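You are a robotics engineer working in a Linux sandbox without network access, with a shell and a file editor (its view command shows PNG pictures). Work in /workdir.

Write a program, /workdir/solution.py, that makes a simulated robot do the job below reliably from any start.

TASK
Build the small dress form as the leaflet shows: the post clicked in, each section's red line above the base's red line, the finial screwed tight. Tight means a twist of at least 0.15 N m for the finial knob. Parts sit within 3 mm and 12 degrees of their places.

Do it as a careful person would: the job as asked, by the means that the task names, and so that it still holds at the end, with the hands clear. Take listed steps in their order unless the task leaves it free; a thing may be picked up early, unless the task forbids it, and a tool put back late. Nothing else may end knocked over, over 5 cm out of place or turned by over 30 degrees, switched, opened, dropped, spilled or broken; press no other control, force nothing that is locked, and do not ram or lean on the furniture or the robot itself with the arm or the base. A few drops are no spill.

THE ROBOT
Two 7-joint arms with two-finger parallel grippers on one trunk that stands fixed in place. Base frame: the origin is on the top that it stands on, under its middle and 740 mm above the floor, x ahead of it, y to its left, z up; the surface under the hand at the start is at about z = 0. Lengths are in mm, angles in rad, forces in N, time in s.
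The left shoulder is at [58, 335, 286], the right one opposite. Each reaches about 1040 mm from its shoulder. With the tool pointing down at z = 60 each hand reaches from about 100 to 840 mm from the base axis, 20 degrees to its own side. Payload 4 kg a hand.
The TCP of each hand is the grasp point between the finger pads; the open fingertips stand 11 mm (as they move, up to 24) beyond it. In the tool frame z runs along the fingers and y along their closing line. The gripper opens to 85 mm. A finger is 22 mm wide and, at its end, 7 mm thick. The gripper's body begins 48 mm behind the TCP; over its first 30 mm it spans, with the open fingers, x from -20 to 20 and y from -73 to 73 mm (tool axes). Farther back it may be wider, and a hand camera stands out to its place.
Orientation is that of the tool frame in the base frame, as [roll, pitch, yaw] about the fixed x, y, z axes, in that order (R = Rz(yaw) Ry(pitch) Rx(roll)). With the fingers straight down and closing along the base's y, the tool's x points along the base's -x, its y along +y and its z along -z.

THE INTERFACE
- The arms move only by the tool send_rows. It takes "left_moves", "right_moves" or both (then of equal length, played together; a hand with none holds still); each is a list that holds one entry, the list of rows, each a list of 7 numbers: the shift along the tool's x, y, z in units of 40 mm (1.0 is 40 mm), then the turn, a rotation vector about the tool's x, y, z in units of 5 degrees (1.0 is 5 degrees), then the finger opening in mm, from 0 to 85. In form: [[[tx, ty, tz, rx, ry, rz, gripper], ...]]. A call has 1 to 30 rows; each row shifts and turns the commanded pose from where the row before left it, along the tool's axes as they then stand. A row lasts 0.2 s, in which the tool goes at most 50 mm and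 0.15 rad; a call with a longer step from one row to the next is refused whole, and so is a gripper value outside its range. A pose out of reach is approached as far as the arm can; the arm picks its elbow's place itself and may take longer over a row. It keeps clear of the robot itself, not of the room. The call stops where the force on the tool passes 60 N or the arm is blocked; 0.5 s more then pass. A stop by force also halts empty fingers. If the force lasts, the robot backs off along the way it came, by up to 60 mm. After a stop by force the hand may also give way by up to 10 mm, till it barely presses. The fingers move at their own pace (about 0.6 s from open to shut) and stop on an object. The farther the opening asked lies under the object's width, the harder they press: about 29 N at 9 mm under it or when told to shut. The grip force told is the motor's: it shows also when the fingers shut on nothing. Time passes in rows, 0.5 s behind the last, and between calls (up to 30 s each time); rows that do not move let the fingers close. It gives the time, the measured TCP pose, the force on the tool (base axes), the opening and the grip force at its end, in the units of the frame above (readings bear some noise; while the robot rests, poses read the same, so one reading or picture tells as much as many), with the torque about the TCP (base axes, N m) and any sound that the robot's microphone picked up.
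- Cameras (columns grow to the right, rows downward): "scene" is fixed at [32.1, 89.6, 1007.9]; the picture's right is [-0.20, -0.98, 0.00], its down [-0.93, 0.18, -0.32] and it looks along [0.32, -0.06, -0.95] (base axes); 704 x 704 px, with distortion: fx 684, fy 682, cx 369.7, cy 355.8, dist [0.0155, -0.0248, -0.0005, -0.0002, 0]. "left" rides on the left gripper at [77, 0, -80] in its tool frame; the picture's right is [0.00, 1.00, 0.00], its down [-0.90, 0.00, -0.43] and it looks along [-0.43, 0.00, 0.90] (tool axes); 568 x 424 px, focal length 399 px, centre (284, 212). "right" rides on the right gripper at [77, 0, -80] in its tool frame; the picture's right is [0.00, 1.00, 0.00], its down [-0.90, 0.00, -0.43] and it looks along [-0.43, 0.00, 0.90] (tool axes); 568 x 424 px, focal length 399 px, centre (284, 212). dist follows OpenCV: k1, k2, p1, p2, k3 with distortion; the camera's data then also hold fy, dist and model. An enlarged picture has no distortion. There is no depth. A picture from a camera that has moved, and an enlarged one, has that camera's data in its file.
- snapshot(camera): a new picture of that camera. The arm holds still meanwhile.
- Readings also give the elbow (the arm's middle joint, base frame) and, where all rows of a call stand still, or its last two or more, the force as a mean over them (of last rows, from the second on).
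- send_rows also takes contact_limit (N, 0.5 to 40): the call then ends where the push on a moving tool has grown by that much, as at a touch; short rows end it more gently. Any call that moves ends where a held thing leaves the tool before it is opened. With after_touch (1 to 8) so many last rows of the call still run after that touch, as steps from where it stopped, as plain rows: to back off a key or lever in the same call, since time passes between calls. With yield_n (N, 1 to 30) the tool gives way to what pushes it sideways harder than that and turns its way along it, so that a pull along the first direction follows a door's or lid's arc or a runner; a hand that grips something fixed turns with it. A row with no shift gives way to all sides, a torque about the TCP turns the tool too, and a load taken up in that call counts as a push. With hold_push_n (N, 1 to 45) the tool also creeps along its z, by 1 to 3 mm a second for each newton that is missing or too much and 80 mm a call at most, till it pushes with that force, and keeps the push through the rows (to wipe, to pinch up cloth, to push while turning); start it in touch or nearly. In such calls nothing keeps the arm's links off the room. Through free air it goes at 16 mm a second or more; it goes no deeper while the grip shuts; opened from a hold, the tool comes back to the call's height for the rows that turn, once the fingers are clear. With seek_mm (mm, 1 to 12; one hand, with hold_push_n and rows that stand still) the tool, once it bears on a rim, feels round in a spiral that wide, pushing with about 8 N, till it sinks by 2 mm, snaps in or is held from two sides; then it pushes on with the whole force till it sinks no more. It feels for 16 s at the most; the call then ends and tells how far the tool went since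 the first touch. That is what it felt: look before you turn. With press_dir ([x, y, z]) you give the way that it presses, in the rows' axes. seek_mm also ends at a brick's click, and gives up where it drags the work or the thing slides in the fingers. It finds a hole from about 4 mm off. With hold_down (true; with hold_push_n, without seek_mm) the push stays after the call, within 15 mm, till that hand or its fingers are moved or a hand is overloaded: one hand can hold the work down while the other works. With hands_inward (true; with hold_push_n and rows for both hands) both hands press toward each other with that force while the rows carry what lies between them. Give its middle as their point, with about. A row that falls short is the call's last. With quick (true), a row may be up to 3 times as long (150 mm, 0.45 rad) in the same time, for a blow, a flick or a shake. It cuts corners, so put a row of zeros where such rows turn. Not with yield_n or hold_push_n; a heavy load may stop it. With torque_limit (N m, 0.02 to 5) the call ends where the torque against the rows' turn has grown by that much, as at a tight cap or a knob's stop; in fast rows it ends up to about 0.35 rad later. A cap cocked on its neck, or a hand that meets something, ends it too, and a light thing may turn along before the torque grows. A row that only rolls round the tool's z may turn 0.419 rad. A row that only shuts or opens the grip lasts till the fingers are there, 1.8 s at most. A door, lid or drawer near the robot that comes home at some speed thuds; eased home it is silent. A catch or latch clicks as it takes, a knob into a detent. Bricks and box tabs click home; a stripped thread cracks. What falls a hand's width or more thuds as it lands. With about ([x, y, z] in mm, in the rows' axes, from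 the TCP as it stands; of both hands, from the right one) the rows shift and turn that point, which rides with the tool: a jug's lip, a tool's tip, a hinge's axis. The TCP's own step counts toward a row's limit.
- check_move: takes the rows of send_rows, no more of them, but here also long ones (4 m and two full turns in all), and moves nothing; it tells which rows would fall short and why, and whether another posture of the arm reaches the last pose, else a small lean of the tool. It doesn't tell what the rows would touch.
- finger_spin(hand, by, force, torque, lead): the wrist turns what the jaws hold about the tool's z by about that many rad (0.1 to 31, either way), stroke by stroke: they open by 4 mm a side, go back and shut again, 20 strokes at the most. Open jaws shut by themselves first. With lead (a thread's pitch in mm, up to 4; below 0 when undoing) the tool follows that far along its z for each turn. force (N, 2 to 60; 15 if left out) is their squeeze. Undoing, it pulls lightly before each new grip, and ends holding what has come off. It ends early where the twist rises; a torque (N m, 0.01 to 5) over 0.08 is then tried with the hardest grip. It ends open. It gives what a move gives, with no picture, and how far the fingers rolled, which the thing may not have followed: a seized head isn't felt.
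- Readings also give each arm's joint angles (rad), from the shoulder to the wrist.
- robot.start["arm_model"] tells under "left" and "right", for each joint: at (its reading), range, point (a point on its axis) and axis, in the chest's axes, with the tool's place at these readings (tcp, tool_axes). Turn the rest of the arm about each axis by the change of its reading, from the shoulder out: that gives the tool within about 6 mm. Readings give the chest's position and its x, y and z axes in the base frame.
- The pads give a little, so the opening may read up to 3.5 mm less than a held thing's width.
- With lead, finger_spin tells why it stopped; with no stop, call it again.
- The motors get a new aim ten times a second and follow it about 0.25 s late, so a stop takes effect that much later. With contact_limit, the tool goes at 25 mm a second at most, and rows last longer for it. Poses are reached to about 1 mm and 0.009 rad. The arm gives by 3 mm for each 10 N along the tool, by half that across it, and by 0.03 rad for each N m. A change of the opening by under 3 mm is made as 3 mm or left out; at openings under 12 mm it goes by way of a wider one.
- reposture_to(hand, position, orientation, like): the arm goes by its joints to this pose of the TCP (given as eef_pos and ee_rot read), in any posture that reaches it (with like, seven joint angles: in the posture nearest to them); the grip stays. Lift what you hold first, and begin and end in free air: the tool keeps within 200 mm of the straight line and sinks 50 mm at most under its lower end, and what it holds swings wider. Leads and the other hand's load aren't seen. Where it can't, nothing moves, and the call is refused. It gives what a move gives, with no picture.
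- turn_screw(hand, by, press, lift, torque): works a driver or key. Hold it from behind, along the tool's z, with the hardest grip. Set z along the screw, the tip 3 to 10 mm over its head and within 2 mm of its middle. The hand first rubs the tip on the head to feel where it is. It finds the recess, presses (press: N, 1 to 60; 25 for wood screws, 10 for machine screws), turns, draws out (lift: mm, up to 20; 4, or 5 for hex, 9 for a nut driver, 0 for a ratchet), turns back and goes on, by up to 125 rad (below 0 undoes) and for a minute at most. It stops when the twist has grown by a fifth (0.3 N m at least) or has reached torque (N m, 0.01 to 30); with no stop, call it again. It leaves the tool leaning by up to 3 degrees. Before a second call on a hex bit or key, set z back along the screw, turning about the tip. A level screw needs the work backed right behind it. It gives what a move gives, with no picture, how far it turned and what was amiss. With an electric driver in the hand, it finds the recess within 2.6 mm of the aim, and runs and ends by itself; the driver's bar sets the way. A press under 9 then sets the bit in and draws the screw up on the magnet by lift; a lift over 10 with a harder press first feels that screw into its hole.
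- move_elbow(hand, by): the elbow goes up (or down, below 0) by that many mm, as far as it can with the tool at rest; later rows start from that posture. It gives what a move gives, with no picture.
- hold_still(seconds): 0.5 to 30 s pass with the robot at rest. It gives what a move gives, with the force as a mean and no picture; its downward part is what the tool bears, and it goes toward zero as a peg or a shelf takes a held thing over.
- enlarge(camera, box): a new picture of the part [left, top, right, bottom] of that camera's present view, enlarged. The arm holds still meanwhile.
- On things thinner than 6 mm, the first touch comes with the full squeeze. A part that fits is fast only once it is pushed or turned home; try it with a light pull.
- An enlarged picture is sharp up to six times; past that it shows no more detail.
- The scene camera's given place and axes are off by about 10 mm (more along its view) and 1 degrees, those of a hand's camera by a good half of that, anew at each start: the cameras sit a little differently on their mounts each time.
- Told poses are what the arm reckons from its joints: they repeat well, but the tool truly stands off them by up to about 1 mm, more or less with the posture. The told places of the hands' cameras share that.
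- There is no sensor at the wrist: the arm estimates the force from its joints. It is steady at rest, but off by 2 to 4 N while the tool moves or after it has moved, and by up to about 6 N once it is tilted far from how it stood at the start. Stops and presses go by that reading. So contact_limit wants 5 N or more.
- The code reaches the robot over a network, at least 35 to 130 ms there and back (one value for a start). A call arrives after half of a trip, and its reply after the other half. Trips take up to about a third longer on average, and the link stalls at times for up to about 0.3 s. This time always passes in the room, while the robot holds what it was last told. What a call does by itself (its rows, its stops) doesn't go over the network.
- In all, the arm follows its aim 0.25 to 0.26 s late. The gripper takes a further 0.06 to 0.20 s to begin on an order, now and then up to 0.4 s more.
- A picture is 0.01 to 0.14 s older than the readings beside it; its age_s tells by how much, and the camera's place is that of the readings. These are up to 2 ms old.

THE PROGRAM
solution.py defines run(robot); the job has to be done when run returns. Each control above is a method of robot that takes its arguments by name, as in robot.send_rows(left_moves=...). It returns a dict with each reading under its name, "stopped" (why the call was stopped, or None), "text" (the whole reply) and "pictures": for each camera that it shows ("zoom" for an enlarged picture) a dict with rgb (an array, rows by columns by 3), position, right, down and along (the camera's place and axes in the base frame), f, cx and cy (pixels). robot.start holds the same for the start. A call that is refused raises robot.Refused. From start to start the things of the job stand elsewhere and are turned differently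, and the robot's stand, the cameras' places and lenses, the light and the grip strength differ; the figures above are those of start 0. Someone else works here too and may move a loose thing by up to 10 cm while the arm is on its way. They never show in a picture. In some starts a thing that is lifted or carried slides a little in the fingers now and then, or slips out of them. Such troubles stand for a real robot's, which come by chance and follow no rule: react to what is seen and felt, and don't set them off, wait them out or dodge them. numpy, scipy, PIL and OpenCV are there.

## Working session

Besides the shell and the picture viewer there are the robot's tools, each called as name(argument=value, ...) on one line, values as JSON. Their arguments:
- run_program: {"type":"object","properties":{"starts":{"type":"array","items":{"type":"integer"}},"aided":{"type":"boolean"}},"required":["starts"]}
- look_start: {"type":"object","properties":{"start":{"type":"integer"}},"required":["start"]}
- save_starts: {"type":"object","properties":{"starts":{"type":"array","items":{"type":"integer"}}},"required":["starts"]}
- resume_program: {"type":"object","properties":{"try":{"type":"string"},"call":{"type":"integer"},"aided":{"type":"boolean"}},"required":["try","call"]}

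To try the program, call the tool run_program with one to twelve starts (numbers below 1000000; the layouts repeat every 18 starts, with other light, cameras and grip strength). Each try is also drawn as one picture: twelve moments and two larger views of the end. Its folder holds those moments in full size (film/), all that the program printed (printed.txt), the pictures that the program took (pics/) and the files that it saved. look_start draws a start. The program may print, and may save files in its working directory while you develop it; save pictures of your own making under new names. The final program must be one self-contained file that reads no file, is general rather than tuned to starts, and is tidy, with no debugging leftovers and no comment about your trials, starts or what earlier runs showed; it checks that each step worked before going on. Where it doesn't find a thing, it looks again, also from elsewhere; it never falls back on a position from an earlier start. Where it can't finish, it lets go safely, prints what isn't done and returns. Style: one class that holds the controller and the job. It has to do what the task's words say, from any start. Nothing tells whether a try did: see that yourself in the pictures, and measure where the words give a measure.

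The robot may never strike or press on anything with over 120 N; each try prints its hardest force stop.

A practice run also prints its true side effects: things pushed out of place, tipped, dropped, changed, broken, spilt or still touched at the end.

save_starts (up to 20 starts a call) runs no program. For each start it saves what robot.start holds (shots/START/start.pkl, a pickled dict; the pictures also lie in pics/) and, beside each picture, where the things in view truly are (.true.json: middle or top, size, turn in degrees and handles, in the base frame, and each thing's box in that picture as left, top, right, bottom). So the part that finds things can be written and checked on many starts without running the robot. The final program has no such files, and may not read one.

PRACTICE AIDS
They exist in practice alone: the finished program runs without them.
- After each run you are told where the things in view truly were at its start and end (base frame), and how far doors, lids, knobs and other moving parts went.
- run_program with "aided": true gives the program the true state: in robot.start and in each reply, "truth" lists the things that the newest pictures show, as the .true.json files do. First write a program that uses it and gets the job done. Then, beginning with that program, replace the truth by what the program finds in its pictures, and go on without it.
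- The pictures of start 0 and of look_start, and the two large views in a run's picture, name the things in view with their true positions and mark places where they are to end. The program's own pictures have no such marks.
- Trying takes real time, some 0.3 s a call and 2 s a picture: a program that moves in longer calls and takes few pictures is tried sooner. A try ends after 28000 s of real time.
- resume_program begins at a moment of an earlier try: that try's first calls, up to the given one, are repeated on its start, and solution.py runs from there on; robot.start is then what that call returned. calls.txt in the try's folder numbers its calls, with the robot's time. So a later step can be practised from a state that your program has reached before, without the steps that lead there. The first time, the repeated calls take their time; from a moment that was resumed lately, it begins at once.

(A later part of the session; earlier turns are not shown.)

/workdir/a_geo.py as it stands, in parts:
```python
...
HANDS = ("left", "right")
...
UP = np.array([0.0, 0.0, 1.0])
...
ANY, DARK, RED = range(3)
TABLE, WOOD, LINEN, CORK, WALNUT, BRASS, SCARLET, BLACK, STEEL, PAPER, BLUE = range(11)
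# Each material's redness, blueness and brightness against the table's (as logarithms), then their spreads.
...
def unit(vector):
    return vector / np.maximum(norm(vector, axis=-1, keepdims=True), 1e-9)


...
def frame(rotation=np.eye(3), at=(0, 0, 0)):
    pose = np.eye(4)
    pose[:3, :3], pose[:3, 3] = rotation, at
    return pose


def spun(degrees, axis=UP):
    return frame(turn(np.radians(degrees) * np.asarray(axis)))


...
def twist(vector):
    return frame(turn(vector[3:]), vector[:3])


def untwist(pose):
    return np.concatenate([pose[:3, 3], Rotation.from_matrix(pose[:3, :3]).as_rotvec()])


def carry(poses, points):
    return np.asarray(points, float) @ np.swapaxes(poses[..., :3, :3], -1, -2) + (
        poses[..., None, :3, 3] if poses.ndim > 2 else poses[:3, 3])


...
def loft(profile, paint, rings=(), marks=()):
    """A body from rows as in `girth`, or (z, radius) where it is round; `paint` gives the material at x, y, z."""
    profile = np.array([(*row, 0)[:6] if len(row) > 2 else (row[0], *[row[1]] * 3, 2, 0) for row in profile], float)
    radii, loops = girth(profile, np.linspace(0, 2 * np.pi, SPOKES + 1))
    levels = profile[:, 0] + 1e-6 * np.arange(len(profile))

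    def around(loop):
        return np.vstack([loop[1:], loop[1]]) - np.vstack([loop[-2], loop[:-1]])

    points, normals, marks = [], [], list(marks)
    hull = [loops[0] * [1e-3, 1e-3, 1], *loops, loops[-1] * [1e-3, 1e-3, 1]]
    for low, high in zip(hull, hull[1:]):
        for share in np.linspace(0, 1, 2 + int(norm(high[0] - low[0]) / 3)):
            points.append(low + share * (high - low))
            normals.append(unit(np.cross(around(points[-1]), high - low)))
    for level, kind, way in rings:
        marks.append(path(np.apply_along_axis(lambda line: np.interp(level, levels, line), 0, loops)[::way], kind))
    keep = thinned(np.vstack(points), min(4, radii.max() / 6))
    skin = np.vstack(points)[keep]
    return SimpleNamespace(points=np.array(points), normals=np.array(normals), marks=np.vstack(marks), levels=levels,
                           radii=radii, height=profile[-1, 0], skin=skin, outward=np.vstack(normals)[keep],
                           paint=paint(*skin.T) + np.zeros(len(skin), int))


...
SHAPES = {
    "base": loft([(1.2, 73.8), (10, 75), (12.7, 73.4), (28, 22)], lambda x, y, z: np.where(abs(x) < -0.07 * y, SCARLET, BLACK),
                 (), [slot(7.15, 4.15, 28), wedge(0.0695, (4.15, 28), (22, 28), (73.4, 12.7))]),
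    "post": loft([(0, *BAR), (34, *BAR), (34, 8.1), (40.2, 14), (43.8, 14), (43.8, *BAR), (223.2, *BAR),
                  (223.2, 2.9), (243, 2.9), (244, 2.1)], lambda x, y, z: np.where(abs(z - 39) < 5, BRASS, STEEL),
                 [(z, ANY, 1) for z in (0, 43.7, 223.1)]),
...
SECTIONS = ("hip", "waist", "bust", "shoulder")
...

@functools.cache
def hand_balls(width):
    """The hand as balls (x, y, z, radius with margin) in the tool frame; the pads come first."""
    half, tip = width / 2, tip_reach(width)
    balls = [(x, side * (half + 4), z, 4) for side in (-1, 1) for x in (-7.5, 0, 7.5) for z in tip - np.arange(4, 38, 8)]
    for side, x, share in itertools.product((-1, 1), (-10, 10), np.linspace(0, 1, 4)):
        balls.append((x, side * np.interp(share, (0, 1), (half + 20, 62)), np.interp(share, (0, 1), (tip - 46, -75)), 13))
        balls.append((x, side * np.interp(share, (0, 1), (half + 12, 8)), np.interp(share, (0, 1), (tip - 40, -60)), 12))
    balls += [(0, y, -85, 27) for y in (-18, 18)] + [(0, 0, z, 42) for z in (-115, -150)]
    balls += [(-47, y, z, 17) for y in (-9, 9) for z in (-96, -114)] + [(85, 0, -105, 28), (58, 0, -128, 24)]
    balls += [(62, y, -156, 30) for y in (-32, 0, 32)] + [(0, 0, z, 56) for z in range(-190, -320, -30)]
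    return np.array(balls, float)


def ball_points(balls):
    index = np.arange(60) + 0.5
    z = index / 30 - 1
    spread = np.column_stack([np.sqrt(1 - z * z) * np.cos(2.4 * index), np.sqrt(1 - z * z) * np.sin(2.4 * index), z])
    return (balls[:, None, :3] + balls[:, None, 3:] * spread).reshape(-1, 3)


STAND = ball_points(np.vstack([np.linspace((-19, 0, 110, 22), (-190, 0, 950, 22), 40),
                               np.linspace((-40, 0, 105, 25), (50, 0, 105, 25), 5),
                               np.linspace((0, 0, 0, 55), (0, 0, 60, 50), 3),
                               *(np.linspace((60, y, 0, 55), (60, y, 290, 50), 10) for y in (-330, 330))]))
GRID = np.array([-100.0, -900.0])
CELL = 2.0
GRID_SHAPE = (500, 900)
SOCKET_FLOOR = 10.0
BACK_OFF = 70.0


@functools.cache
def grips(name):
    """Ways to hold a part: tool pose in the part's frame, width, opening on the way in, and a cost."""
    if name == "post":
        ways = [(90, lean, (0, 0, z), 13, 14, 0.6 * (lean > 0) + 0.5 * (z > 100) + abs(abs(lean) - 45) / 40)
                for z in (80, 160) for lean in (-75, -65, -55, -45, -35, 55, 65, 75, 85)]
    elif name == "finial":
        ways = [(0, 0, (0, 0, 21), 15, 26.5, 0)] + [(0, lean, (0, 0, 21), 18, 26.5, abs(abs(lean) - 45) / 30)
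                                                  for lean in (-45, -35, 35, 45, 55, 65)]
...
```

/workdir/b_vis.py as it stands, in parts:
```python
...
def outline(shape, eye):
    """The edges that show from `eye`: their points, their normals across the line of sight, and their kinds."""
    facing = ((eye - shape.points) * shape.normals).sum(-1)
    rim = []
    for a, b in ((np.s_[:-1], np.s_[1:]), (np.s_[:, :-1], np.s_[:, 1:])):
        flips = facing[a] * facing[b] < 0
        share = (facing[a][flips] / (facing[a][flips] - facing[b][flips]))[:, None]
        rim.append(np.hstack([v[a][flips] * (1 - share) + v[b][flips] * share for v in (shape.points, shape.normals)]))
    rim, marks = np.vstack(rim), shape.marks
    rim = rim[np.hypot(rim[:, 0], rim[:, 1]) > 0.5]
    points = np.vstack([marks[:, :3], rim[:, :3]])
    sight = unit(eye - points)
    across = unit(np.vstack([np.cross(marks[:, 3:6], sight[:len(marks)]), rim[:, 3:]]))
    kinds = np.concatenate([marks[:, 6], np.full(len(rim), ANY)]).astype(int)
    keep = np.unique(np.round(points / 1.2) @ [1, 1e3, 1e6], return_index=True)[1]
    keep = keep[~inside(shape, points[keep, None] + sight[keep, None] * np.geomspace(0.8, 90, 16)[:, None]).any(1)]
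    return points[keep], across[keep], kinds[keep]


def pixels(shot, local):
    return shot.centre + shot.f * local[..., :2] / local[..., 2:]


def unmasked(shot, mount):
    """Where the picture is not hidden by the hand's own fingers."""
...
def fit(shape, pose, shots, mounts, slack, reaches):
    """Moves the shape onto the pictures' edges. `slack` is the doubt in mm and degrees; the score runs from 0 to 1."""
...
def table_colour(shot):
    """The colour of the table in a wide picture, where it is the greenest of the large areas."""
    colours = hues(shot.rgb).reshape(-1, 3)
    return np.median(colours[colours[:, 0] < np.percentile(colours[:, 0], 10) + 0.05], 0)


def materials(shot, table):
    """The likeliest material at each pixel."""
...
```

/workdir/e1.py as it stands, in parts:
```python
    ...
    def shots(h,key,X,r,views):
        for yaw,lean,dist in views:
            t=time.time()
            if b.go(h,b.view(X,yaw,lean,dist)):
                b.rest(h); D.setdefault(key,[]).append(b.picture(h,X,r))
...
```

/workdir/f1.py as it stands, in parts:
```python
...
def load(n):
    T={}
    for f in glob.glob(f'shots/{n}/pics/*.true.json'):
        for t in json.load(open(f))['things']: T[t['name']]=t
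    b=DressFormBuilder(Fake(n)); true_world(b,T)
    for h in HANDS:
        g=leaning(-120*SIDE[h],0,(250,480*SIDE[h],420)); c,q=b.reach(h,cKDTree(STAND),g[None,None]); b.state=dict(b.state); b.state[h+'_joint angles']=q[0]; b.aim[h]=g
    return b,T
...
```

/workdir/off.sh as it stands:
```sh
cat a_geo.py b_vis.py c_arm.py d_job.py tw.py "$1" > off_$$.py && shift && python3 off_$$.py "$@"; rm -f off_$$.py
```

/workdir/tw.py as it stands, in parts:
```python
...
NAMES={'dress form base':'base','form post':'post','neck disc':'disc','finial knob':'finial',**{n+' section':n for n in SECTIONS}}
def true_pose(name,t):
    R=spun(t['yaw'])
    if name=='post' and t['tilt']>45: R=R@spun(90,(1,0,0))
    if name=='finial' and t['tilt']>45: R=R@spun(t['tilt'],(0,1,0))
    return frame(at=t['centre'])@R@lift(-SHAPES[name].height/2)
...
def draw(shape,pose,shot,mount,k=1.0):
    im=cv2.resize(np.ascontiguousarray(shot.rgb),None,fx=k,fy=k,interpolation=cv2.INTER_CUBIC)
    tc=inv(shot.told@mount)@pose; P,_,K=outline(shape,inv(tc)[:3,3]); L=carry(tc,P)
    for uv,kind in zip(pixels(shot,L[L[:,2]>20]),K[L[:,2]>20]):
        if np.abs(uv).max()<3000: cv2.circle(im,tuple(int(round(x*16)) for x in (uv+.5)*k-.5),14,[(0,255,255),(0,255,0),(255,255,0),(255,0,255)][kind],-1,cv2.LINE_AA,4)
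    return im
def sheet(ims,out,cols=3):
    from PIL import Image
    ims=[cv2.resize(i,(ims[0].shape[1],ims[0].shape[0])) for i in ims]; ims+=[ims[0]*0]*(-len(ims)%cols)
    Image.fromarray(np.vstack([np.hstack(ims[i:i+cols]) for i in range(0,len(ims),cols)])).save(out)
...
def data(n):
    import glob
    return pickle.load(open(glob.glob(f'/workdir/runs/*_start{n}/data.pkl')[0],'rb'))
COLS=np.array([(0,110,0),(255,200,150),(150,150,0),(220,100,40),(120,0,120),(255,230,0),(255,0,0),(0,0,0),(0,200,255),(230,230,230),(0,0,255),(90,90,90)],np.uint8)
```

View /workdir/v/a.png

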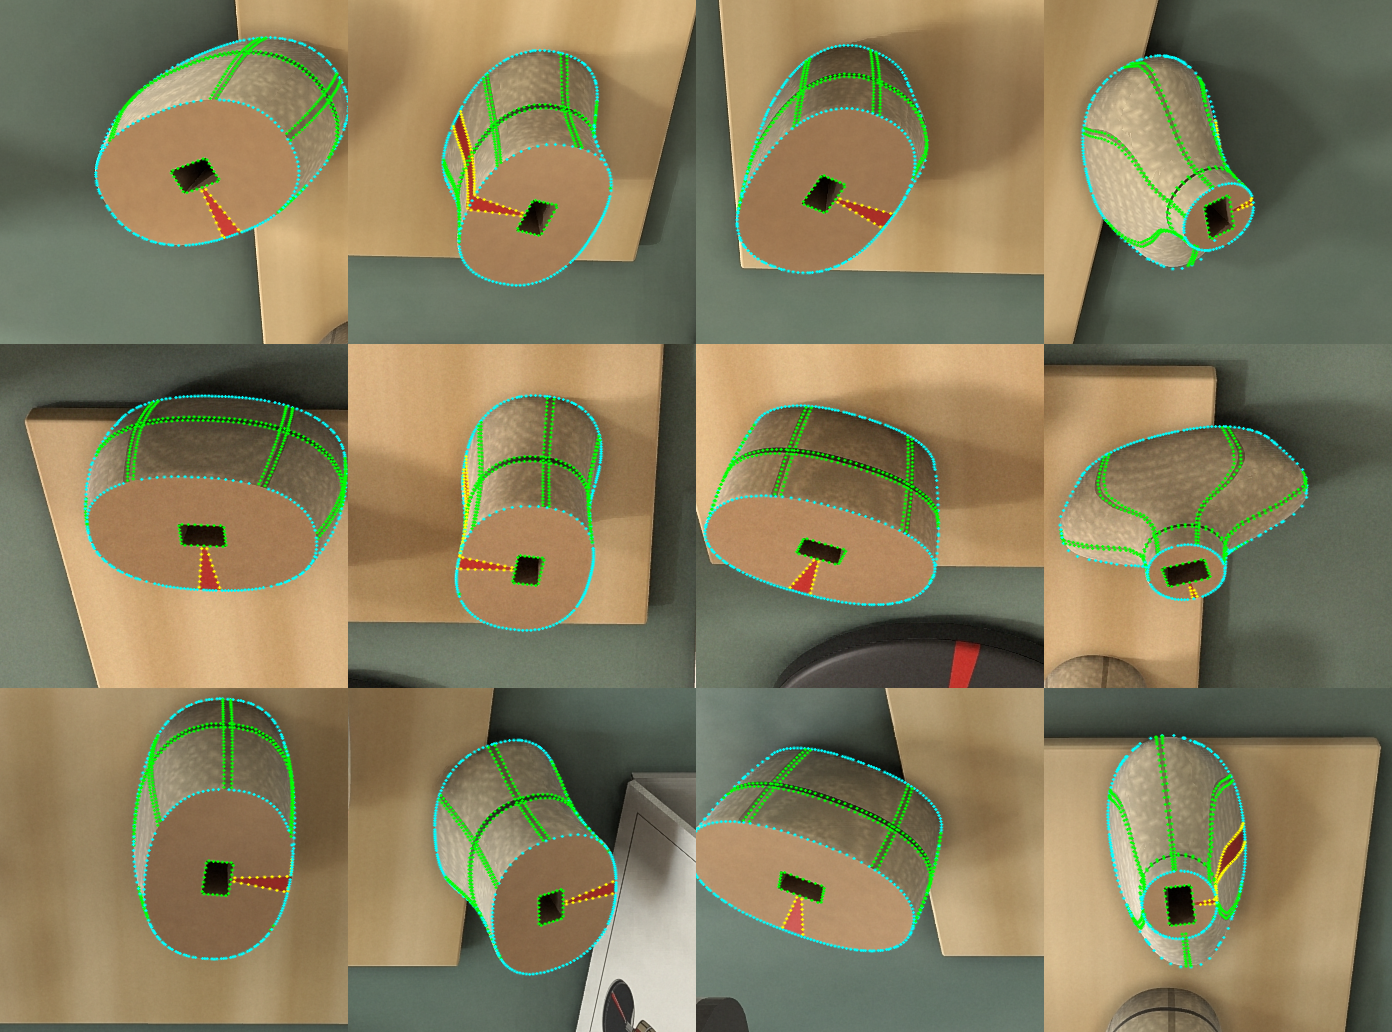

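```bash
cd /workdir; python3 - <<'E'
s=open('a_geo.py').read()
s=s.replace('''    skin = np.vstack(points)[keep]
    return SimpleNamespace(points=np.array(points), normals=np.array(normals), marks=np.vstack(marks), levels=levels,
                           radii=radii, height=profile[-1, 0], skin=skin, outward=np.vstack(normals)[keep],
                           paint=paint(*skin.T) + np.zeros(len(skin), int))''','''    skin, outward, marks = np.vstack(points)[keep], np.vstack(normals)[keep], np.vstack(marks)
    marks = np.hstack([marks, outward[cKDTree(skin).query(marks[:, :3])[1]]])
    return SimpleNamespace(points=np.array(points), normals=np.array(normals), marks=marks, levels=levels, radii=radii,
                           height=profile[-1, 0], middle=UP * skin[:, 2].mean(), skin=skin, outward=outward,
                           paint=paint(*skin.T) + np.zeros(len(skin), int))''')
open('a_geo.py','w').write(s)
s=open('b_vis.py').read()
s=s.replace('''    rim, marks = np.vstack(rim), shape.marks
    rim = rim[np.hypot(rim[:, 0], rim[:, 1]) > 0.5]
''','''    rim, marks = np.vstack(rim), shape.marks
    rim = rim[np.hypot(rim[:, 0], rim[:, 1]) > 0.5]
    marks = marks[(marks[:, 6] == ANY) | ((unit(eye - marks[:, :3]) * marks[:, 7:]).sum(1) > 0.3)]
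''')
s=s.rstrip('\n')+'''


@functools.cache
def rests(name):
    """Every way in which a part can lie, as poses with its middle at the origin, and how high that middle then is."""
    shape = SHAPES[name]
    rolls = np.array([spun(angle, (1, 0, 0)) @ frame(at=-shape.middle) for angle in range(0, 360, 2)])
    heights = -carry(rolls, shape.skin)[..., 2].min(1)
    steady = (heights == ndimage.minimum_filter1d(heights, 25, mode="wrap")) & (heights < 50)
    steady[{"base": 1, "disc": 46, "post": 91, "finial": 91}.get(name, 180):] = False
    yaws = np.array([spun(angle) for angle in range(0, 360, 4 if name == "post" else 15)])
    return (yaws @ rolls[steady, None]).reshape(-1, 4, 4), np.repeat(heights[steady], len(yaws))


@functools.cache
def patches(name, count):
    """About `count` samples of a part's surface: places, normals, areas, and what each material found there is worth."""
    shape = SHAPES[name]
    keep = np.random.default_rng(0).random(len(shape.skin)) < count / len(shape.skin) * np.where(shape.paint == SCARLET, 3, 1)
    worth = np.full((keep.sum(), UNSEEN + 1), -1.0)
    worth[:, [*set(shape.paint), UNSEEN]] = 0
    worth[np.arange(keep.sum()), shape.paint[keep]] = 1
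    return shape.skin[keep], shape.outward[keep], worth * len(shape.skin) / count


def likeness(name, poses, shots, count=400):
    """For each pose: how much of the part's visible surface has the right colour less the wrong, and how much shows."""
    points, normals, worth = patches(name, count)
    gain, shown = np.zeros((2, len(poses)))
    for shot in shots:
        to_camera = (inv(shot.camera) @ poses).astype(np.float32)
        local = carry(to_camera, points)
        facing = np.maximum(-(unit(local) * (normals @ to_camera[:, :3, :3].transpose(0, 2, 1))).sum(-1), 0)
        column, row = np.moveaxis(pixels(shot, local).round().clip(0, np.array(shot.labels.shape[::-1]) - 1).astype(int), -1, 0)
        found = shot.labels[row, column]
        gain += (facing * worth[np.arange(len(points)), found]).sum(1)
        shown += (facing * (found != UNSEEN)).sum(1) * worth.max()
    return gain, shown


def rays(shot, uv, height):
    """Where the lines of sight through these pixels cross a level plane."""
    sight = np.column_stack([(uv - shot.centre) / shot.f, np.ones(len(uv))]) @ shot.camera[:3, :3].T
    return shot.camera[:3, 3] + sight * ((height - shot.camera[2, 3]) / np.minimum(sight[:, 2], -1e-3))[:, None]


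def climb(name, pose, shots):
    """Shifts and turns a guess at a part's pose until its colours agree best with the pictures."""
    rng, middle = np.random.default_rng(0), SHAPES[name].middle
    span = norm(SHAPES[name].skin - middle, axis=1).max()
    for size in (5, 5, 4, 3, 2.5, 2, 1.5, 1):
        steps = rng.normal(size=(80, 6)) * size * np.array([1, 1, 1, 0.7 / span, 0.7 / span, 1 / span])
        steps[0], steps[:, 3:5] = 0, steps[:, 3:5] * (name != "base")
        at = carry(pose, middle)
        tries = np.array([frame(at=at) @ twist(step) @ frame(at=-at) @ pose for step in steps])
        gain = likeness(name, tries, shots)[0]
        pose = frame(at=at) @ twist(steps[np.argsort(-gain)[:6]].mean(0)) @ frame(at=-at) @ pose
    (gain,), (shown,) = likeness(name, pose[None], shots, 1500)
    return SimpleNamespace(name=name, pose=pose, at=carry(pose, middle), gain=gain, share=gain / max(shown, 1))


def guesses(name, shots, allowed, count):
    """Likely poses of a part at up to `count` places, best first; the first picture proposes them and all judge."""
    shot, (turns, heights) = shots[0], rests(name)
    scale = shot.f / shot.camera[2, 3]
    size, stride = int(0.7 * SHAPES[name].radii.max() * scale) + 1, int(scale * (12 if name == "base" else 6)) + 1
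    dense = ndimage.uniform_filter(np.isin(shot.labels, SHAPES[name].paint).astype(float), size)[::stride, ::stride]
    uv = np.argwhere(dense > (0.5 if name == "post" else 0.7))[:, ::-1] * stride
    uv = uv[allowed(rays(shot, uv, 20))][:900]
    if not len(uv):
        return []
    poses = np.repeat(turns[:, None], len(uv), 1)
    poses[..., :3, 3] += [rays(shot, uv, height + 6) for height in heights]
    gain = np.array([likeness(name, row, [shot], 120)[0] for row in poses])
    places, found = rays(shot, uv, 20), []
    for _ in range(count):
        best = gain.max(0).argmax()
        near = norm(places - places[best], axis=1) < 1.2 * SHAPES[name].radii.max() + (name == "post") * 100
        if gain[:, best].max() > 0:
            tries = poses[:, near][np.arange(len(turns)), gain[:, near].argmax(1)]
            tries = tries[np.argsort(-likeness(name, tries, shots)[0])[:3]]
            found.append(max((climb(name, pose, shots) for pose in tries), key=lambda guess: guess.gain))
        gain[:, near] = -1
    return sorted(found, key=lambda guess: -guess.gain)
'''
open('b_vis.py','w').write(s)
s=open('a_geo.py').read()
s=s.replace("STEEL, PAPER, BLUE = range(11)","STEEL, PAPER, BLUE, UNSEEN = range(12)")
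open('a_geo.py','w').write(s)
E
cat > f9.py <<'E'
import sys
SP=pickle.load(open('secposes.pkl','rb'))
for n in SHAPES: print(n,len(SHAPES[n].skin),SHAPES[n].middle,[(round(np.degrees(np.arccos(p[2,2]))),round(h,1)) for p,h in zip(*rests(n)) if p[0,0]>.9999])
def prep(D):
    tab={v['hand']:table_colour(v['wide']) for v in D['views'] if v['yaw']==0}; out={h:[] for h in HANDS}
    for v in D['views']:
        sh=v['wide']; sh.labels=materials(sh,tab[sh.hand]); sh.labels[unmasked(sh,D['mounts'][sh.hand])==0]=UNSEEN
        sh.labels[[0,-1]]=UNSEEN; sh.labels[:,[0,-1]]=UNSEEN; sh.camera=sh.told@D['mounts'][sh.hand]; out[sh.hand].append(sh)
    return out
for n in range(108,120):
    D=data(n); T=D['T']; poses={NAMES[k]:true_pose(NAMES[k],t) for k,t in T.items() if k in NAMES}; poses['base']=D['base']
    for s in SECTIONS: poses[s]=SP[s][n-108]
    V=prep(D); lx=T['dress form leaflet']['centre'][0]
    allowed=lambda p:(p[:,0]>90)&((p[:,0]<lx-100)|(np.abs(p[:,1]-T['dress form leaflet']['centre'][1])>220))&(p[:,0]<lx+80)&(np.abs(p[:,1])<550)
    print(n)
    for name in SHAPES:
        t0=time.time(); shots=V['left' if name in SECTIONS else 'right']; shots=[shots[0],shots[2],shots[3]]
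        G=guesses(name,shots,allowed,4 if name in SECTIONS else 2); o=[]
        for g in G:
            who=min(poses,key=lambda k:norm(carry(poses[k],SHAPES[k].middle)-g.at)); d=norm(carry(poses[who],SHAPES[who].middle)-g.at)
            e=''
            if who==name and d<20:
                a=np.degrees(norm(untwist(inv(poses[name])@g.pose)[3:])) if name in SECTIONS or name=='base' else np.degrees(np.arccos(abs(poses[name][:3,2]@g.pose[:3,2]))); e=f'*{d:.0f}mm,{a:.0f}d'
            o.append(f"{who[:3] if d<30 else '-'}{e} {g.gain:.0f}/{g.share:.2f}")
        print('  ',name[:4],' | '.join(o),f'{time.time()-t0:.1f}s')
E
sh off.sh f9.py
```

```text
base 2110 [ 0.    0.   10.51] [(0, np.float64(9.3))]
post 1812 [  0.     0.   107.88] [(92, np.float64(11.8))]
hip 1111 [ 0.    0.   21.06] [(0, np.float64(21.1)), (90, np.float64(26.0)), (180, np.float64(23.9)), (96, np.float64(28.9))]
waist 911 [ 0.   0.  20.1] [(0, np.float64(20.1)), (90, np.float64(24.4)), (180, np.float64(24.9)), (94, np.float64(22.8))]
bust 944 [ 0.   0.  20.8] [(0, np.float64(20.8)), (74, np.float64(29.0)), (180, np.float64(21.2)), (86, np.float64(23.5))]
shoulder 866 [ 0.    0.   15.92] [(0, np.float64(15.9)), (106, np.float64(20.7)), (180, np.float64(32.1)), (104, np.float64(20.9))]
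disc 378 [0.   0.   5.25] [(0, np.float64(5.3))]
finial 610 [ 0.    0.   15.38] [(0, np.float64(15.4)), (82, np.float64(13.2))]
108
   base bas*2mm,158d 1365/0.90 0.3s
   post pos*7mm,1d 1315/0.79 | - 472/0.41 0.7s
   hip hip*1mm,3d 406/0.72 | sho 331/0.62 | bus 318/0.50 | wai 224/0.44 1.9s
   wais bus 295/0.67 | hip 281/0.61 | sho 243/0.67 | wai*1mm,4d 236/0.68 1.9s
   bust hip 313/0.64 | sho 303/0.77 | bus*1mm,4d 282/0.73 | wai 253/0.55 2.5s
   shou sho*1mm,179d 337/0.85 | hip 251/0.60 | bus 249/0.62 | wai 181/0.46 2.6s
   disc dis*1mm,10d 65/0.80 | fin 23/0.44 0.7s
   fini fin*3mm,13d 118/0.69 | dis 100/0.60 0.7s
109
   base bas*2mm,6d 1821/0.94 0.4s
   post pos*8mm,2d 1296/0.80 | - 221/0.17 1.0s
   hip hip*0mm,4d 364/0.68 | bus 260/0.52 | wai 221/0.45 | sho 210/0.39 2.5s
   wais hip 299/0.66 | bus 267/0.62 | wai*6mm,9d 232/0.67 | sho 184/0.53 2.6s
   bust hip 303/0.64 | bus*1mm,3d 248/0.66 | wai 233/0.50 | sho 210/0.53 2.5s
   shou sho*4mm,178d 259/0.67 | hip 251/0.62 | bus 219/0.55 | wai 176/0.44 2.6s
   disc dis*2mm,12d 63/0.79 | fin 20/0.35 0.7s
   fini fin*4mm,69d 114/0.67 | dis 104/0.64 0.8s
110
   base bas*2mm,69d 1696/0.93 0.4s
   post pos*8mm,2d 1403/0.84 | - 224/0.21 0.9s
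   hip hip*2mm,2d 408/0.74 | wai 308/0.57 | bus 299/0.46 | sho 216/0.40 2.2s
   wais hip 336/0.73 | bus 306/0.68 | wai*1mm,2d 305/0.83 | sho 183/0.52 2.6s
   bust hip 341/0.70 | wai 327/0.68 | bus*1mm,5d 291/0.75 | sho 194/0.51 2.3s
   shou hip 281/0.68 | bus 268/0.66 | sho*1mm,3d 265/0.72 | wai 205/0.52 1.9s
   disc dis*3mm,17d 61/0.80 | fin 28/0.45 0.6s
   fini fin*2mm,14d 136/0.80 | dis 108/0.66 0.7s
111
   base bas*1mm,146d 1685/0.73 0.3s
   post pos*6mm,3d 1282/0.80 | - 428/0.39 1.2s
   hip hip*2mm,173d 426/0.63 | wai 223/0.47 | sho 182/0.28 | bus 181/0.27 2.2s
   wais hip 313/0.67 | wai*3mm,179d 225/0.54 | bus 224/0.49 | sho 154/0.39 2.2s
   bust hip 309/0.63 | wai 237/0.53 | bus*3mm,12d 198/0.50 | sho 114/0.23 1.8s
   shou sho*1mm,1d 336/0.82 | hip 268/0.63 | bus 212/0.50 | wai 191/0.48 1.7s
   disc dis*1mm,10d 66/0.82 | fin 19/0.40 0.5s
   fini fin*3mm,4d 125/0.72 | dis 109/0.65 0.5s
112
   base bas*1mm,1d 1766/0.94 0.4s
   post pos*3mm,2d 1281/0.79 | - 430/0.37 0.9s
   hip hip*0mm,3d 363/0.71 | bus 269/0.40 | wai 176/0.37 | sho 132/0.21 1.9s
   wais hip 305/0.70 | bus 272/0.60 | wai*1mm,8d 198/0.59 | sho 123/0.31 1.8s
   bust hip 303/0.65 | bus*4mm,173d 278/0.57 | wai 217/0.48 | sho 121/0.24 1.7s
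   shou sho*1mm,3d 341/0.83 | hip 259/0.66 | bus 246/0.60 | wai 179/0.45 1.7s
   disc dis*2mm,8d 66/0.82 | fin 17/0.23 0.5s
   fini fin*2mm,51d 155/0.87 | dis 103/0.62 0.5s
113
   base bas*1mm,136d 1197/0.65 0.3s
   post pos*5mm,1d 1348/0.84 | - -43/-0.06 0.8s
   hip hip*2mm,179d 377/0.58 | bus 270/0.54 | wai 240/0.47 | sho 197/0.32 1.4s
   wais hip 314/0.70 | bus 264/0.60 | wai*1mm,6d 251/0.69 | sho 152/0.39 1.4s
   bust hip 321/0.68 | bus*2mm,3d 274/0.70 | wai 263/0.56 | sho 160/0.39 1.5s
   shou sho*1mm,3d 318/0.81 | hip 269/0.67 | bus 228/0.58 | wai 196/0.48 1.5s
   disc dis*1mm,24d 65/0.89 | fin 23/0.42 0.5s
   fini fin*4mm,45d 140/0.78 | dis 97/0.59 0.7s
114
   base bas*3mm,2d 1195/0.87 0.3s
   post pos*4mm,2d 1308/0.78 | - 221/0.17 0.6s
   hip hip*1mm,4d 399/0.80 | bus 373/0.57 | wai 288/0.51 | sho 109/0.19 1.7s
   wais bus 348/0.78 | hip 329/0.77 | wai*1mm,2d 302/0.78 | sho 140/0.35 2.1s
   bust bus*1mm,6d 336/0.84 | hip 325/0.70 | wai 316/0.65 | sho 144/0.34 2.3s
   shou sho*1mm,3d 311/0.79 | bus 294/0.73 | hip 279/0.70 | wai 209/0.51 2.3s
   disc dis*2mm,28d 62/0.88 | fin 31/0.54 0.7s
   fini fin*3mm,70d 138/0.81 | dis 81/0.50 0.7s
115
   base bas*1mm,8d 1095/0.74 0.4s
   post pos*8mm,2d 1332/0.82 | - 450/0.38 1.0s
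   hip hip*2mm,3d 355/0.73 | bus 343/0.61 | wai 316/0.55 | - 26/0.06 2.3s
   wais hip 324/0.77 | wai*1mm,4d 313/0.79 | bus 312/0.68 | sho 106/0.31 1.8s
   bust wai 330/0.67 | bus*2mm,168d 330/0.67 | hip 298/0.66 | sho 150/0.42 1.7s
   shou bus 296/0.74 | hip 275/0.70 | sho*2mm,3d 175/0.49 | wai 168/0.45 1.6s
   disc dis*2mm,5d 62/0.75 | fin 35/0.58 0.5s
   fini fin*2mm,71d 143/0.83 | dis 108/0.66 0.6s
116
   base bas*9mm,124d 756/0.79 0.4s
   post pos*9mm,2d 1270/0.78 | pos*10mm,2d 1255/0.77 1.0s
   hip bus 322/0.48 | wai 298/0.53 | sho 212/0.37 | bas 37/0.06 2.4s
   wais bus 298/0.64 | wai*1mm,4d 289/0.75 | sho 172/0.44 | bas 30/0.07 2.5s
   bust wai 323/0.66 | bus*2mm,6d 315/0.78 | sho 217/0.51 | bas 30/0.06 1.8s
   shou sho*1mm,4d 340/0.87 | bus 277/0.67 | wai 182/0.44 | - 26/0.06 1.6s
   disc dis*1mm,14d 63/0.81 | fin 15/0.24 0.5s
   fini fin*2mm,5d 144/0.79 | dis 107/0.64 0.6s
117
   base bas*1mm,179d 1577/0.83 0.3s
   post pos*7mm,2d 1327/0.80 | - 371/0.32 0.7s
   hip sho 342/0.63 | hip*1mm,2d 331/0.63 | bus 233/0.42 | wai 221/0.44 1.8s
   wais sho 272/0.76 | hip 270/0.61 | bus 228/0.49 | wai*3mm,177d 219/0.50 1.7s
   bust sho 315/0.83 | hip 279/0.71 | bus*0mm,3d 263/0.64 | wai 236/0.50 1.8s
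   shou sho*3mm,177d 334/0.84 | hip 248/0.62 | bus 221/0.52 | wai 161/0.41 1.7s
   disc dis*1mm,3d 69/0.85 | fin 15/0.21 0.5s
   fini fin*0mm,2d 138/0.77 | dis 108/0.64 0.5s
118
   base bas*1mm,5d 2154/0.94 0.4s
   post pos*6mm,3d 1179/0.72 | - 164/0.10 0.9s
   hip hip*0mm,2d 352/0.65 | bus 275/0.50 | sho 197/0.31 | wai 159/0.28 1.9s
   wais bus 295/0.63 | hip 279/0.62 | wai*1mm,4d 175/0.45 | sho 167/0.42 2.4s
   bust hip 309/0.65 | bus*1mm,4d 277/0.68 | wai 190/0.39 | sho 160/0.36 1.7s
   shou sho*1mm,2d 331/0.82 | bus 252/0.59 | hip 233/0.57 | wai 119/0.28 1.6s
   disc dis*2mm,1d 69/0.84 | fin 25/0.48 0.5s
   fini dis 107/0.63 | fin*4mm,71d 104/0.86 0.5s
119
   base bas*1mm,4d 1721/0.92 0.3s
   post pos*1mm,0d 1342/0.82 | - 197/0.16 0.7s
   hip hip*2mm,2d 357/0.65 | bus 307/0.57 | sho 242/0.44 | wai 175/0.33 1.8s
   wais hip 292/0.64 | bus 269/0.60 | wai*2mm,3d 217/0.59 | sho 211/0.59 1.8s
   bust hip 311/0.64 | bus*2mm,5d 305/0.74 | sho 218/0.57 | wai 196/0.42 1.8s
   shou sho*2mm,6d 265/0.69 | hip 233/0.57 | bus 212/0.54 | wai 153/0.38 1.7s
   disc dis*2mm,15d 65/0.83 | fin 17/0.28 0.5s
   fini fin*2mm,6d 122/0.70 | dis 107/0.64 0.6s
```

```bash
cd /workdir; cat > f9.py <<'E'
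import sys
SP=pickle.load(open('secposes.pkl','rb'))
def label(sh,D,tab):
    sh.labels=materials(sh,tab[sh.hand]); sh.labels[unmasked(sh,D['mounts'][sh.hand])==0]=UNSEEN
    sh.labels[[0,-1]]=UNSEEN; sh.labels[:,[0,-1]]=UNSEEN; sh.camera=sh.told@D['mounts'][sh.hand]; return sh
def judge(name,at,shots,mounts):
    turns,heights=rests(name); shape=SHAPES[name]
    grid=np.array([(x,y,0) for x in range(-12,13,4) for y in range(-12,13,4)])
    poses=np.repeat(turns[:,None],len(grid),1); poses[...,:3,3]+=(at*[1,1,0]+grid)+(heights+6)[:,None,None]*UP
    gain=np.array([likeness(name,row,shots,120)[0] for row in poses]); tries=poses[np.arange(len(turns)),gain.argmax(1)]
    tries=tries[np.argsort(-likeness(name,tries,shots,1500)[0])]; out=[]; ch=[]
    for p in tries:
        if all(np.trace(p[:3,:3].T@c[:3,:3])<2 for c in ch) and len(ch)<4: ch.append(p)
    for p in ch:
        g=climb(name,p,shots); 
        pose,s0=fit(shape,g.pose,shots,mounts,(4,4,4,8,8,8 if name not in('disc','finial') else 1e-3),(5,3,2))
        s=np.mean([fit(shape,pose,[x],mounts,(2,2,2,.7,.7,.7),(2,1.5))[1] for x in shots])
        (gain,),(shown,)=likeness(name,pose[None],shots,1500)
        out.append((s,s0,gain,gain/shown,pose))
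    return out
for n in map(int,sys.argv[1:]):
    D=data(n); T=D['T']; poses={NAMES[k]:true_pose(NAMES[k],t) for k,t in T.items() if k in NAMES}; poses['base']=D['base']
    for s in SECTIONS: poses[s]=SP[s][n-108]
    tab={v['hand']:table_colour(v['wide']) for v in D['views'] if v['yaw']==0}
    for who in (*SECTIONS,'disc','finial'):
        t0=time.time(); shots=[label(v['zoom'][who],D,tab) for v in D['views'] if who in v['zoom'] and v['yaw']!=180]; R=[]
        at=carry(poses[who],SHAPES[who].middle)+[3,-2,0]
        for name in (SECTIONS if who in SECTIONS else ('disc','finial')):
            for s,s0,g,sh,pose in judge(name,at,shots,D['mounts']):
                a=np.degrees(norm(untwist(inv(poses[who])@pose)[3:])) if name in SECTIONS else np.degrees(np.arccos(poses[who][:3,2]@pose[:3,2]))
                R.append((name==who and a<(15 if who!='disc' else 35),name,a,s,s0,g,sh))
        ok=[r for r in R if r[0]]; bad=[r for r in R if not r[0]]; f=lambda r:f'{r[1][:3]} {r[2]:3.0f} {r[3]:.2f} {r[4]:.2f} {r[5]:4.0f} {r[6]:.2f}'
        print(n,who[:3],f(max(ok,key=lambda r:r[3])) if ok else 'NONE','||',f(max(bad,key=lambda r:r[3])),'|',f(max(bad,key=lambda r:r[5])),f'{time.time()-t0:.0f}s')
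E
export OMP_NUM_THREADS=1 OPENBLAS_NUM_THREADS=1; sh off.sh f9.py 108 109 111 112 > /tmp/a & sh off.sh f9.py 113 115 117 118 >/tmp/b; wait; cat /tmp/a /tmp/b
```

```text
108 hip hip   0 0.74 0.57  393 0.69 || wai 179 0.47 0.36  267 0.58 | hip 178 0.43 0.37  385 0.66 6s
108 wai wai   1 0.70 0.60  276 0.79 || wai 179 0.49 0.40  257 0.73 | bus 179 0.36 0.28  263 0.57 6s
108 bus bus   0 0.68 0.60  314 0.81 || sho 180 0.55 0.42  259 0.65 | wai 180 0.39 0.33  327 0.74 6s
108 sho sho   0 0.64 0.43  309 0.83 || sho 178 0.35 0.35  301 0.77 | sho 178 0.35 0.35  301 0.77 7s
108 dis dis   2 0.77 0.65   66 0.81 || fin  11 0.40 0.39  108 0.65 | fin  13 0.36 0.36  112 0.67 3s
108 fin fin   0 0.68 0.60  133 0.77 || fin  50 0.35 0.34  107 0.62 | fin  49 0.34 0.33  108 0.62 3s
109 hip hip   2 0.71 0.50  394 0.74 || wai 178 0.45 0.39  329 0.73 | hip 179 0.39 0.37  384 0.72 6s
109 wai wai   3 0.66 0.42  213 0.61 || bus 180 0.35 0.30  200 0.43 | bus 180 0.35 0.30  200 0.43 5s
109 bus bus   0 0.65 0.53  282 0.75 || sho 180 0.48 0.34  238 0.60 | hip   8 0.27 0.25  308 0.61 4s
109 sho sho   0 0.59 0.42  126 0.34 || sho 179 0.12 0.14  100 0.26 | sho 123 0.07 0.08  119 0.33 5s
109 dis dis   2 0.83 0.61   64 0.78 || fin  13 0.32 0.28  104 0.61 | fin  18 0.27 0.27  106 0.63 3s
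109 fin NONE || fin 158 0.81 0.64  146 0.81 | fin 158 0.81 0.64  146 0.81 3s
111 hip hip   0 0.72 0.68  438 0.77 || wai 180 0.46 0.42  309 0.66 | hip 175 0.26 0.27  415 0.61 4s
111 wai wai   1 0.65 0.68  246 0.73 || bus 180 0.48 0.47  230 0.52 | bus 180 0.48 0.47  230 0.52 5s
111 bus bus   0 0.68 0.69  211 0.52 || sho 180 0.47 0.46  210 0.50 | wai 179 0.45 0.40  253 0.56 6s
111 sho sho   0 0.62 0.64  338 0.83 || sho 179 0.38 0.38  326 0.80 | sho 179 0.38 0.38  326 0.80 6s
111 dis dis   2 0.86 0.77   68 0.84 || fin  29 0.33 0.30  103 0.62 | fin  22 0.29 0.30  107 0.64 2s
111 fin fin   0 0.80 0.76  148 0.85 || fin  60 0.38 0.42  103 0.60 | fin  56 0.36 0.39  107 0.62 3s
112 hip hip   0 0.76 0.71  403 0.78 || hip 179 0.55 0.49  395 0.76 | hip 179 0.55 0.49  395 0.76 6s
112 wai wai   1 0.68 0.69  237 0.70 || wai 180 0.50 0.51  215 0.63 | bus 178 0.38 0.36  227 0.50 6s
112 bus bus   0 0.69 0.69  334 0.82 || sho 180 0.50 0.47  271 0.68 | wai 179 0.43 0.37  326 0.72 5s
112 sho sho   0 0.62 0.59  350 0.85 || sho 179 0.37 0.38  338 0.83 | sho 180 0.36 0.37  339 0.83 6s
112 dis dis   1 0.87 0.76   74 0.90 || fin  14 0.36 0.35  102 0.63 | fin  31 0.31 0.33  103 0.62 2s
112 fin NONE || fin  44 0.80 0.76  157 0.88 | fin  44 0.80 0.76  157 0.88 2s
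113 hip hip   0 0.71 0.69  373 0.71 || wai 179 0.47 0.47  317 0.71 | hip 179 0.46 0.47  365 0.69 6s
113 wai wai   0 0.57 0.59  284 0.78 || wai 179 0.42 0.42  253 0.70 | hip  13 0.18 0.21  259 0.51 5s
113 bus bus   0 0.61 0.65  311 0.80 || sho 180 0.47 0.45  247 0.63 | hip   1 0.32 0.30  321 0.63 5s
113 sho sho   0 0.56 0.59  299 0.76 || sho 179 0.35 0.37  289 0.73 | sho 179 0.35 0.37  289 0.73 5s
113 dis dis  26 0.85 0.71   67 0.93 || fin  35 0.34 0.34   99 0.59 | fin  41 0.30 0.32  105 0.63 2s
113 fin NONE || fin 135 0.76 0.68  155 0.87 | fin 135 0.76 0.68  155 0.87 2s
115 hip hip   1 0.79 0.57  366 0.75 || wai 180 0.55 0.43  338 0.81 | hip 176 0.42 0.43  359 0.59 6s
115 wai wai   2 0.67 0.49  277 0.71 || bus 180 0.36 0.32  280 0.57 | bus 180 0.36 0.32  280 0.57 6s
115 bus bus   0 0.70 0.54  317 0.78 || sho 179 0.50 0.43  273 0.68 | wai 179 0.41 0.34  334 0.74 6s
115 sho sho   1 0.58 0.43  182 0.51 || sho 179 0.36 0.31  165 0.46 | sho 179 0.36 0.31  165 0.46 5s
115 dis dis   0 0.90 0.71   70 0.85 || fin  15 0.32 0.35  110 0.65 | fin  25 0.28 0.27  111 0.66 2s
115 fin NONE || fin 108 0.86 0.67  147 0.86 | fin 108 0.86 0.67  147 0.86 3s
117 hip hip   0 0.74 0.65  345 0.65 || wai 179 0.49 0.41  306 0.68 | hip 176 0.33 0.32  334 0.52 5s
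117 wai wai   1 0.66 0.61  245 0.70 || wai 179 0.45 0.43  219 0.62 | bus 178 0.38 0.31  243 0.52 5s
117 bus bus   1 0.68 0.64  328 0.80 || sho 179 0.50 0.45  253 0.61 | wai 179 0.38 0.36  324 0.70 5s
117 sho sho   6 0.30 0.28  294 0.80 || sho 179 0.37 0.37  299 0.75 | sho 179 0.37 0.37  299 0.75 5s
117 dis dis   1 0.83 0.77   72 0.88 || fin  14 0.32 0.34  107 0.63 | fin  15 0.32 0.31  107 0.64 2s
117 fin fin   0 0.82 0.78  153 0.86 || fin  55 0.48 0.55  123 0.75 | fin  55 0.48 0.55  123 0.75 2s
118 hip hip   0 0.71 0.64  393 0.72 || wai 180 0.46 0.42  315 0.69 | hip 171 0.25 0.24  392 0.60 6s
118 wai wai   1 0.56 0.52  210 0.54 || wai 179 0.41 0.36  189 0.49 | bus 179 0.38 0.32  202 0.41 7s
118 bus bus   0 0.63 0.63  325 0.80 || sho 180 0.44 0.39  263 0.62 | wai 179 0.37 0.35  344 0.74 6s
118 sho sho   1 0.55 0.47  307 0.76 || sho 178 0.33 0.30  295 0.72 | sho 178 0.33 0.30  295 0.72 6s
118 dis dis   1 0.86 0.55   75 0.91 || fin  18 0.35 0.36  105 0.64 | fin  19 0.33 0.33  109 0.65 3s
118 fin NONE || fin 100 0.58 0.53   96 0.79 | fin 100 0.58 0.53   96 0.79 2s
```

```bash
cd /workdir; cat > f10.py <<'E'
exec(open('f9.py').read().split('for n in map(int')[0])
ims=[]
for n,who in ((109,'finial'),(118,'finial'),(117,'shoulder'),(109,'shoulder')):
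    D=data(n); T=D['T']; poses={NAMES[k]:true_pose(NAMES[k],t) for k,t in T.items() if k in NAMES}
    for s in SECTIONS: poses[s]=SP[s][n-108]
    tab={v['hand']:table_colour(v['wide']) for v in D['views'] if v['yaw']==0}
    shots=[label(v['zoom'][who],D,tab) for v in D['views'] if who in v['zoom'] and v['yaw']!=180]
    R=judge(who,carry(poses[who],SHAPES[who].middle)+[3,-2,0],shots,D['mounts']); r=max(R,key=lambda r:r[0])
    print(n,who,[(round(x[0],2),round(x[3],2)) for x in R])
    ims+=[draw(SHAPES[who],r[4],s,D['mounts'][s.hand])[::1,70:-70] for s in shots]+[COLS[shots[0].labels][:,70:-70]]
sheet([cv2.resize(i,(320,318),interpolation=cv2.INTER_AREA) for i in ims],'v/a.png',4)
E
sh off.sh f10.py
```

```text
109 finial [(np.float64(0.81), np.float64(0.81)), (np.float64(0.34), np.float64(0.67)), (np.float64(0.34), np.float64(0.67)), (np.float64(0.37), np.float64(0.65))]
118 finial [(np.float64(0.58), np.float64(0.79)), (np.float64(0.36), np.float64(0.68)), (np.float64(0.34), np.float64(0.68)), (np.float64(0.34), np.float64(0.68))]
117 shoulder [(np.float64(0.3), np.float64(0.8)), (np.float64(0.37), np.float64(0.75)), (np.float64(0.09), np.float64(0.63)), (np.float64(0.1), np.float64(0.69))]
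109 shoulder [(np.float64(0.07), np.float64(0.32)), (np.float64(0.07), np.float64(0.33)), (np.float64(0.12), np.float64(0.26)), (np.float64(0.59), np.float64(0.34))]
```

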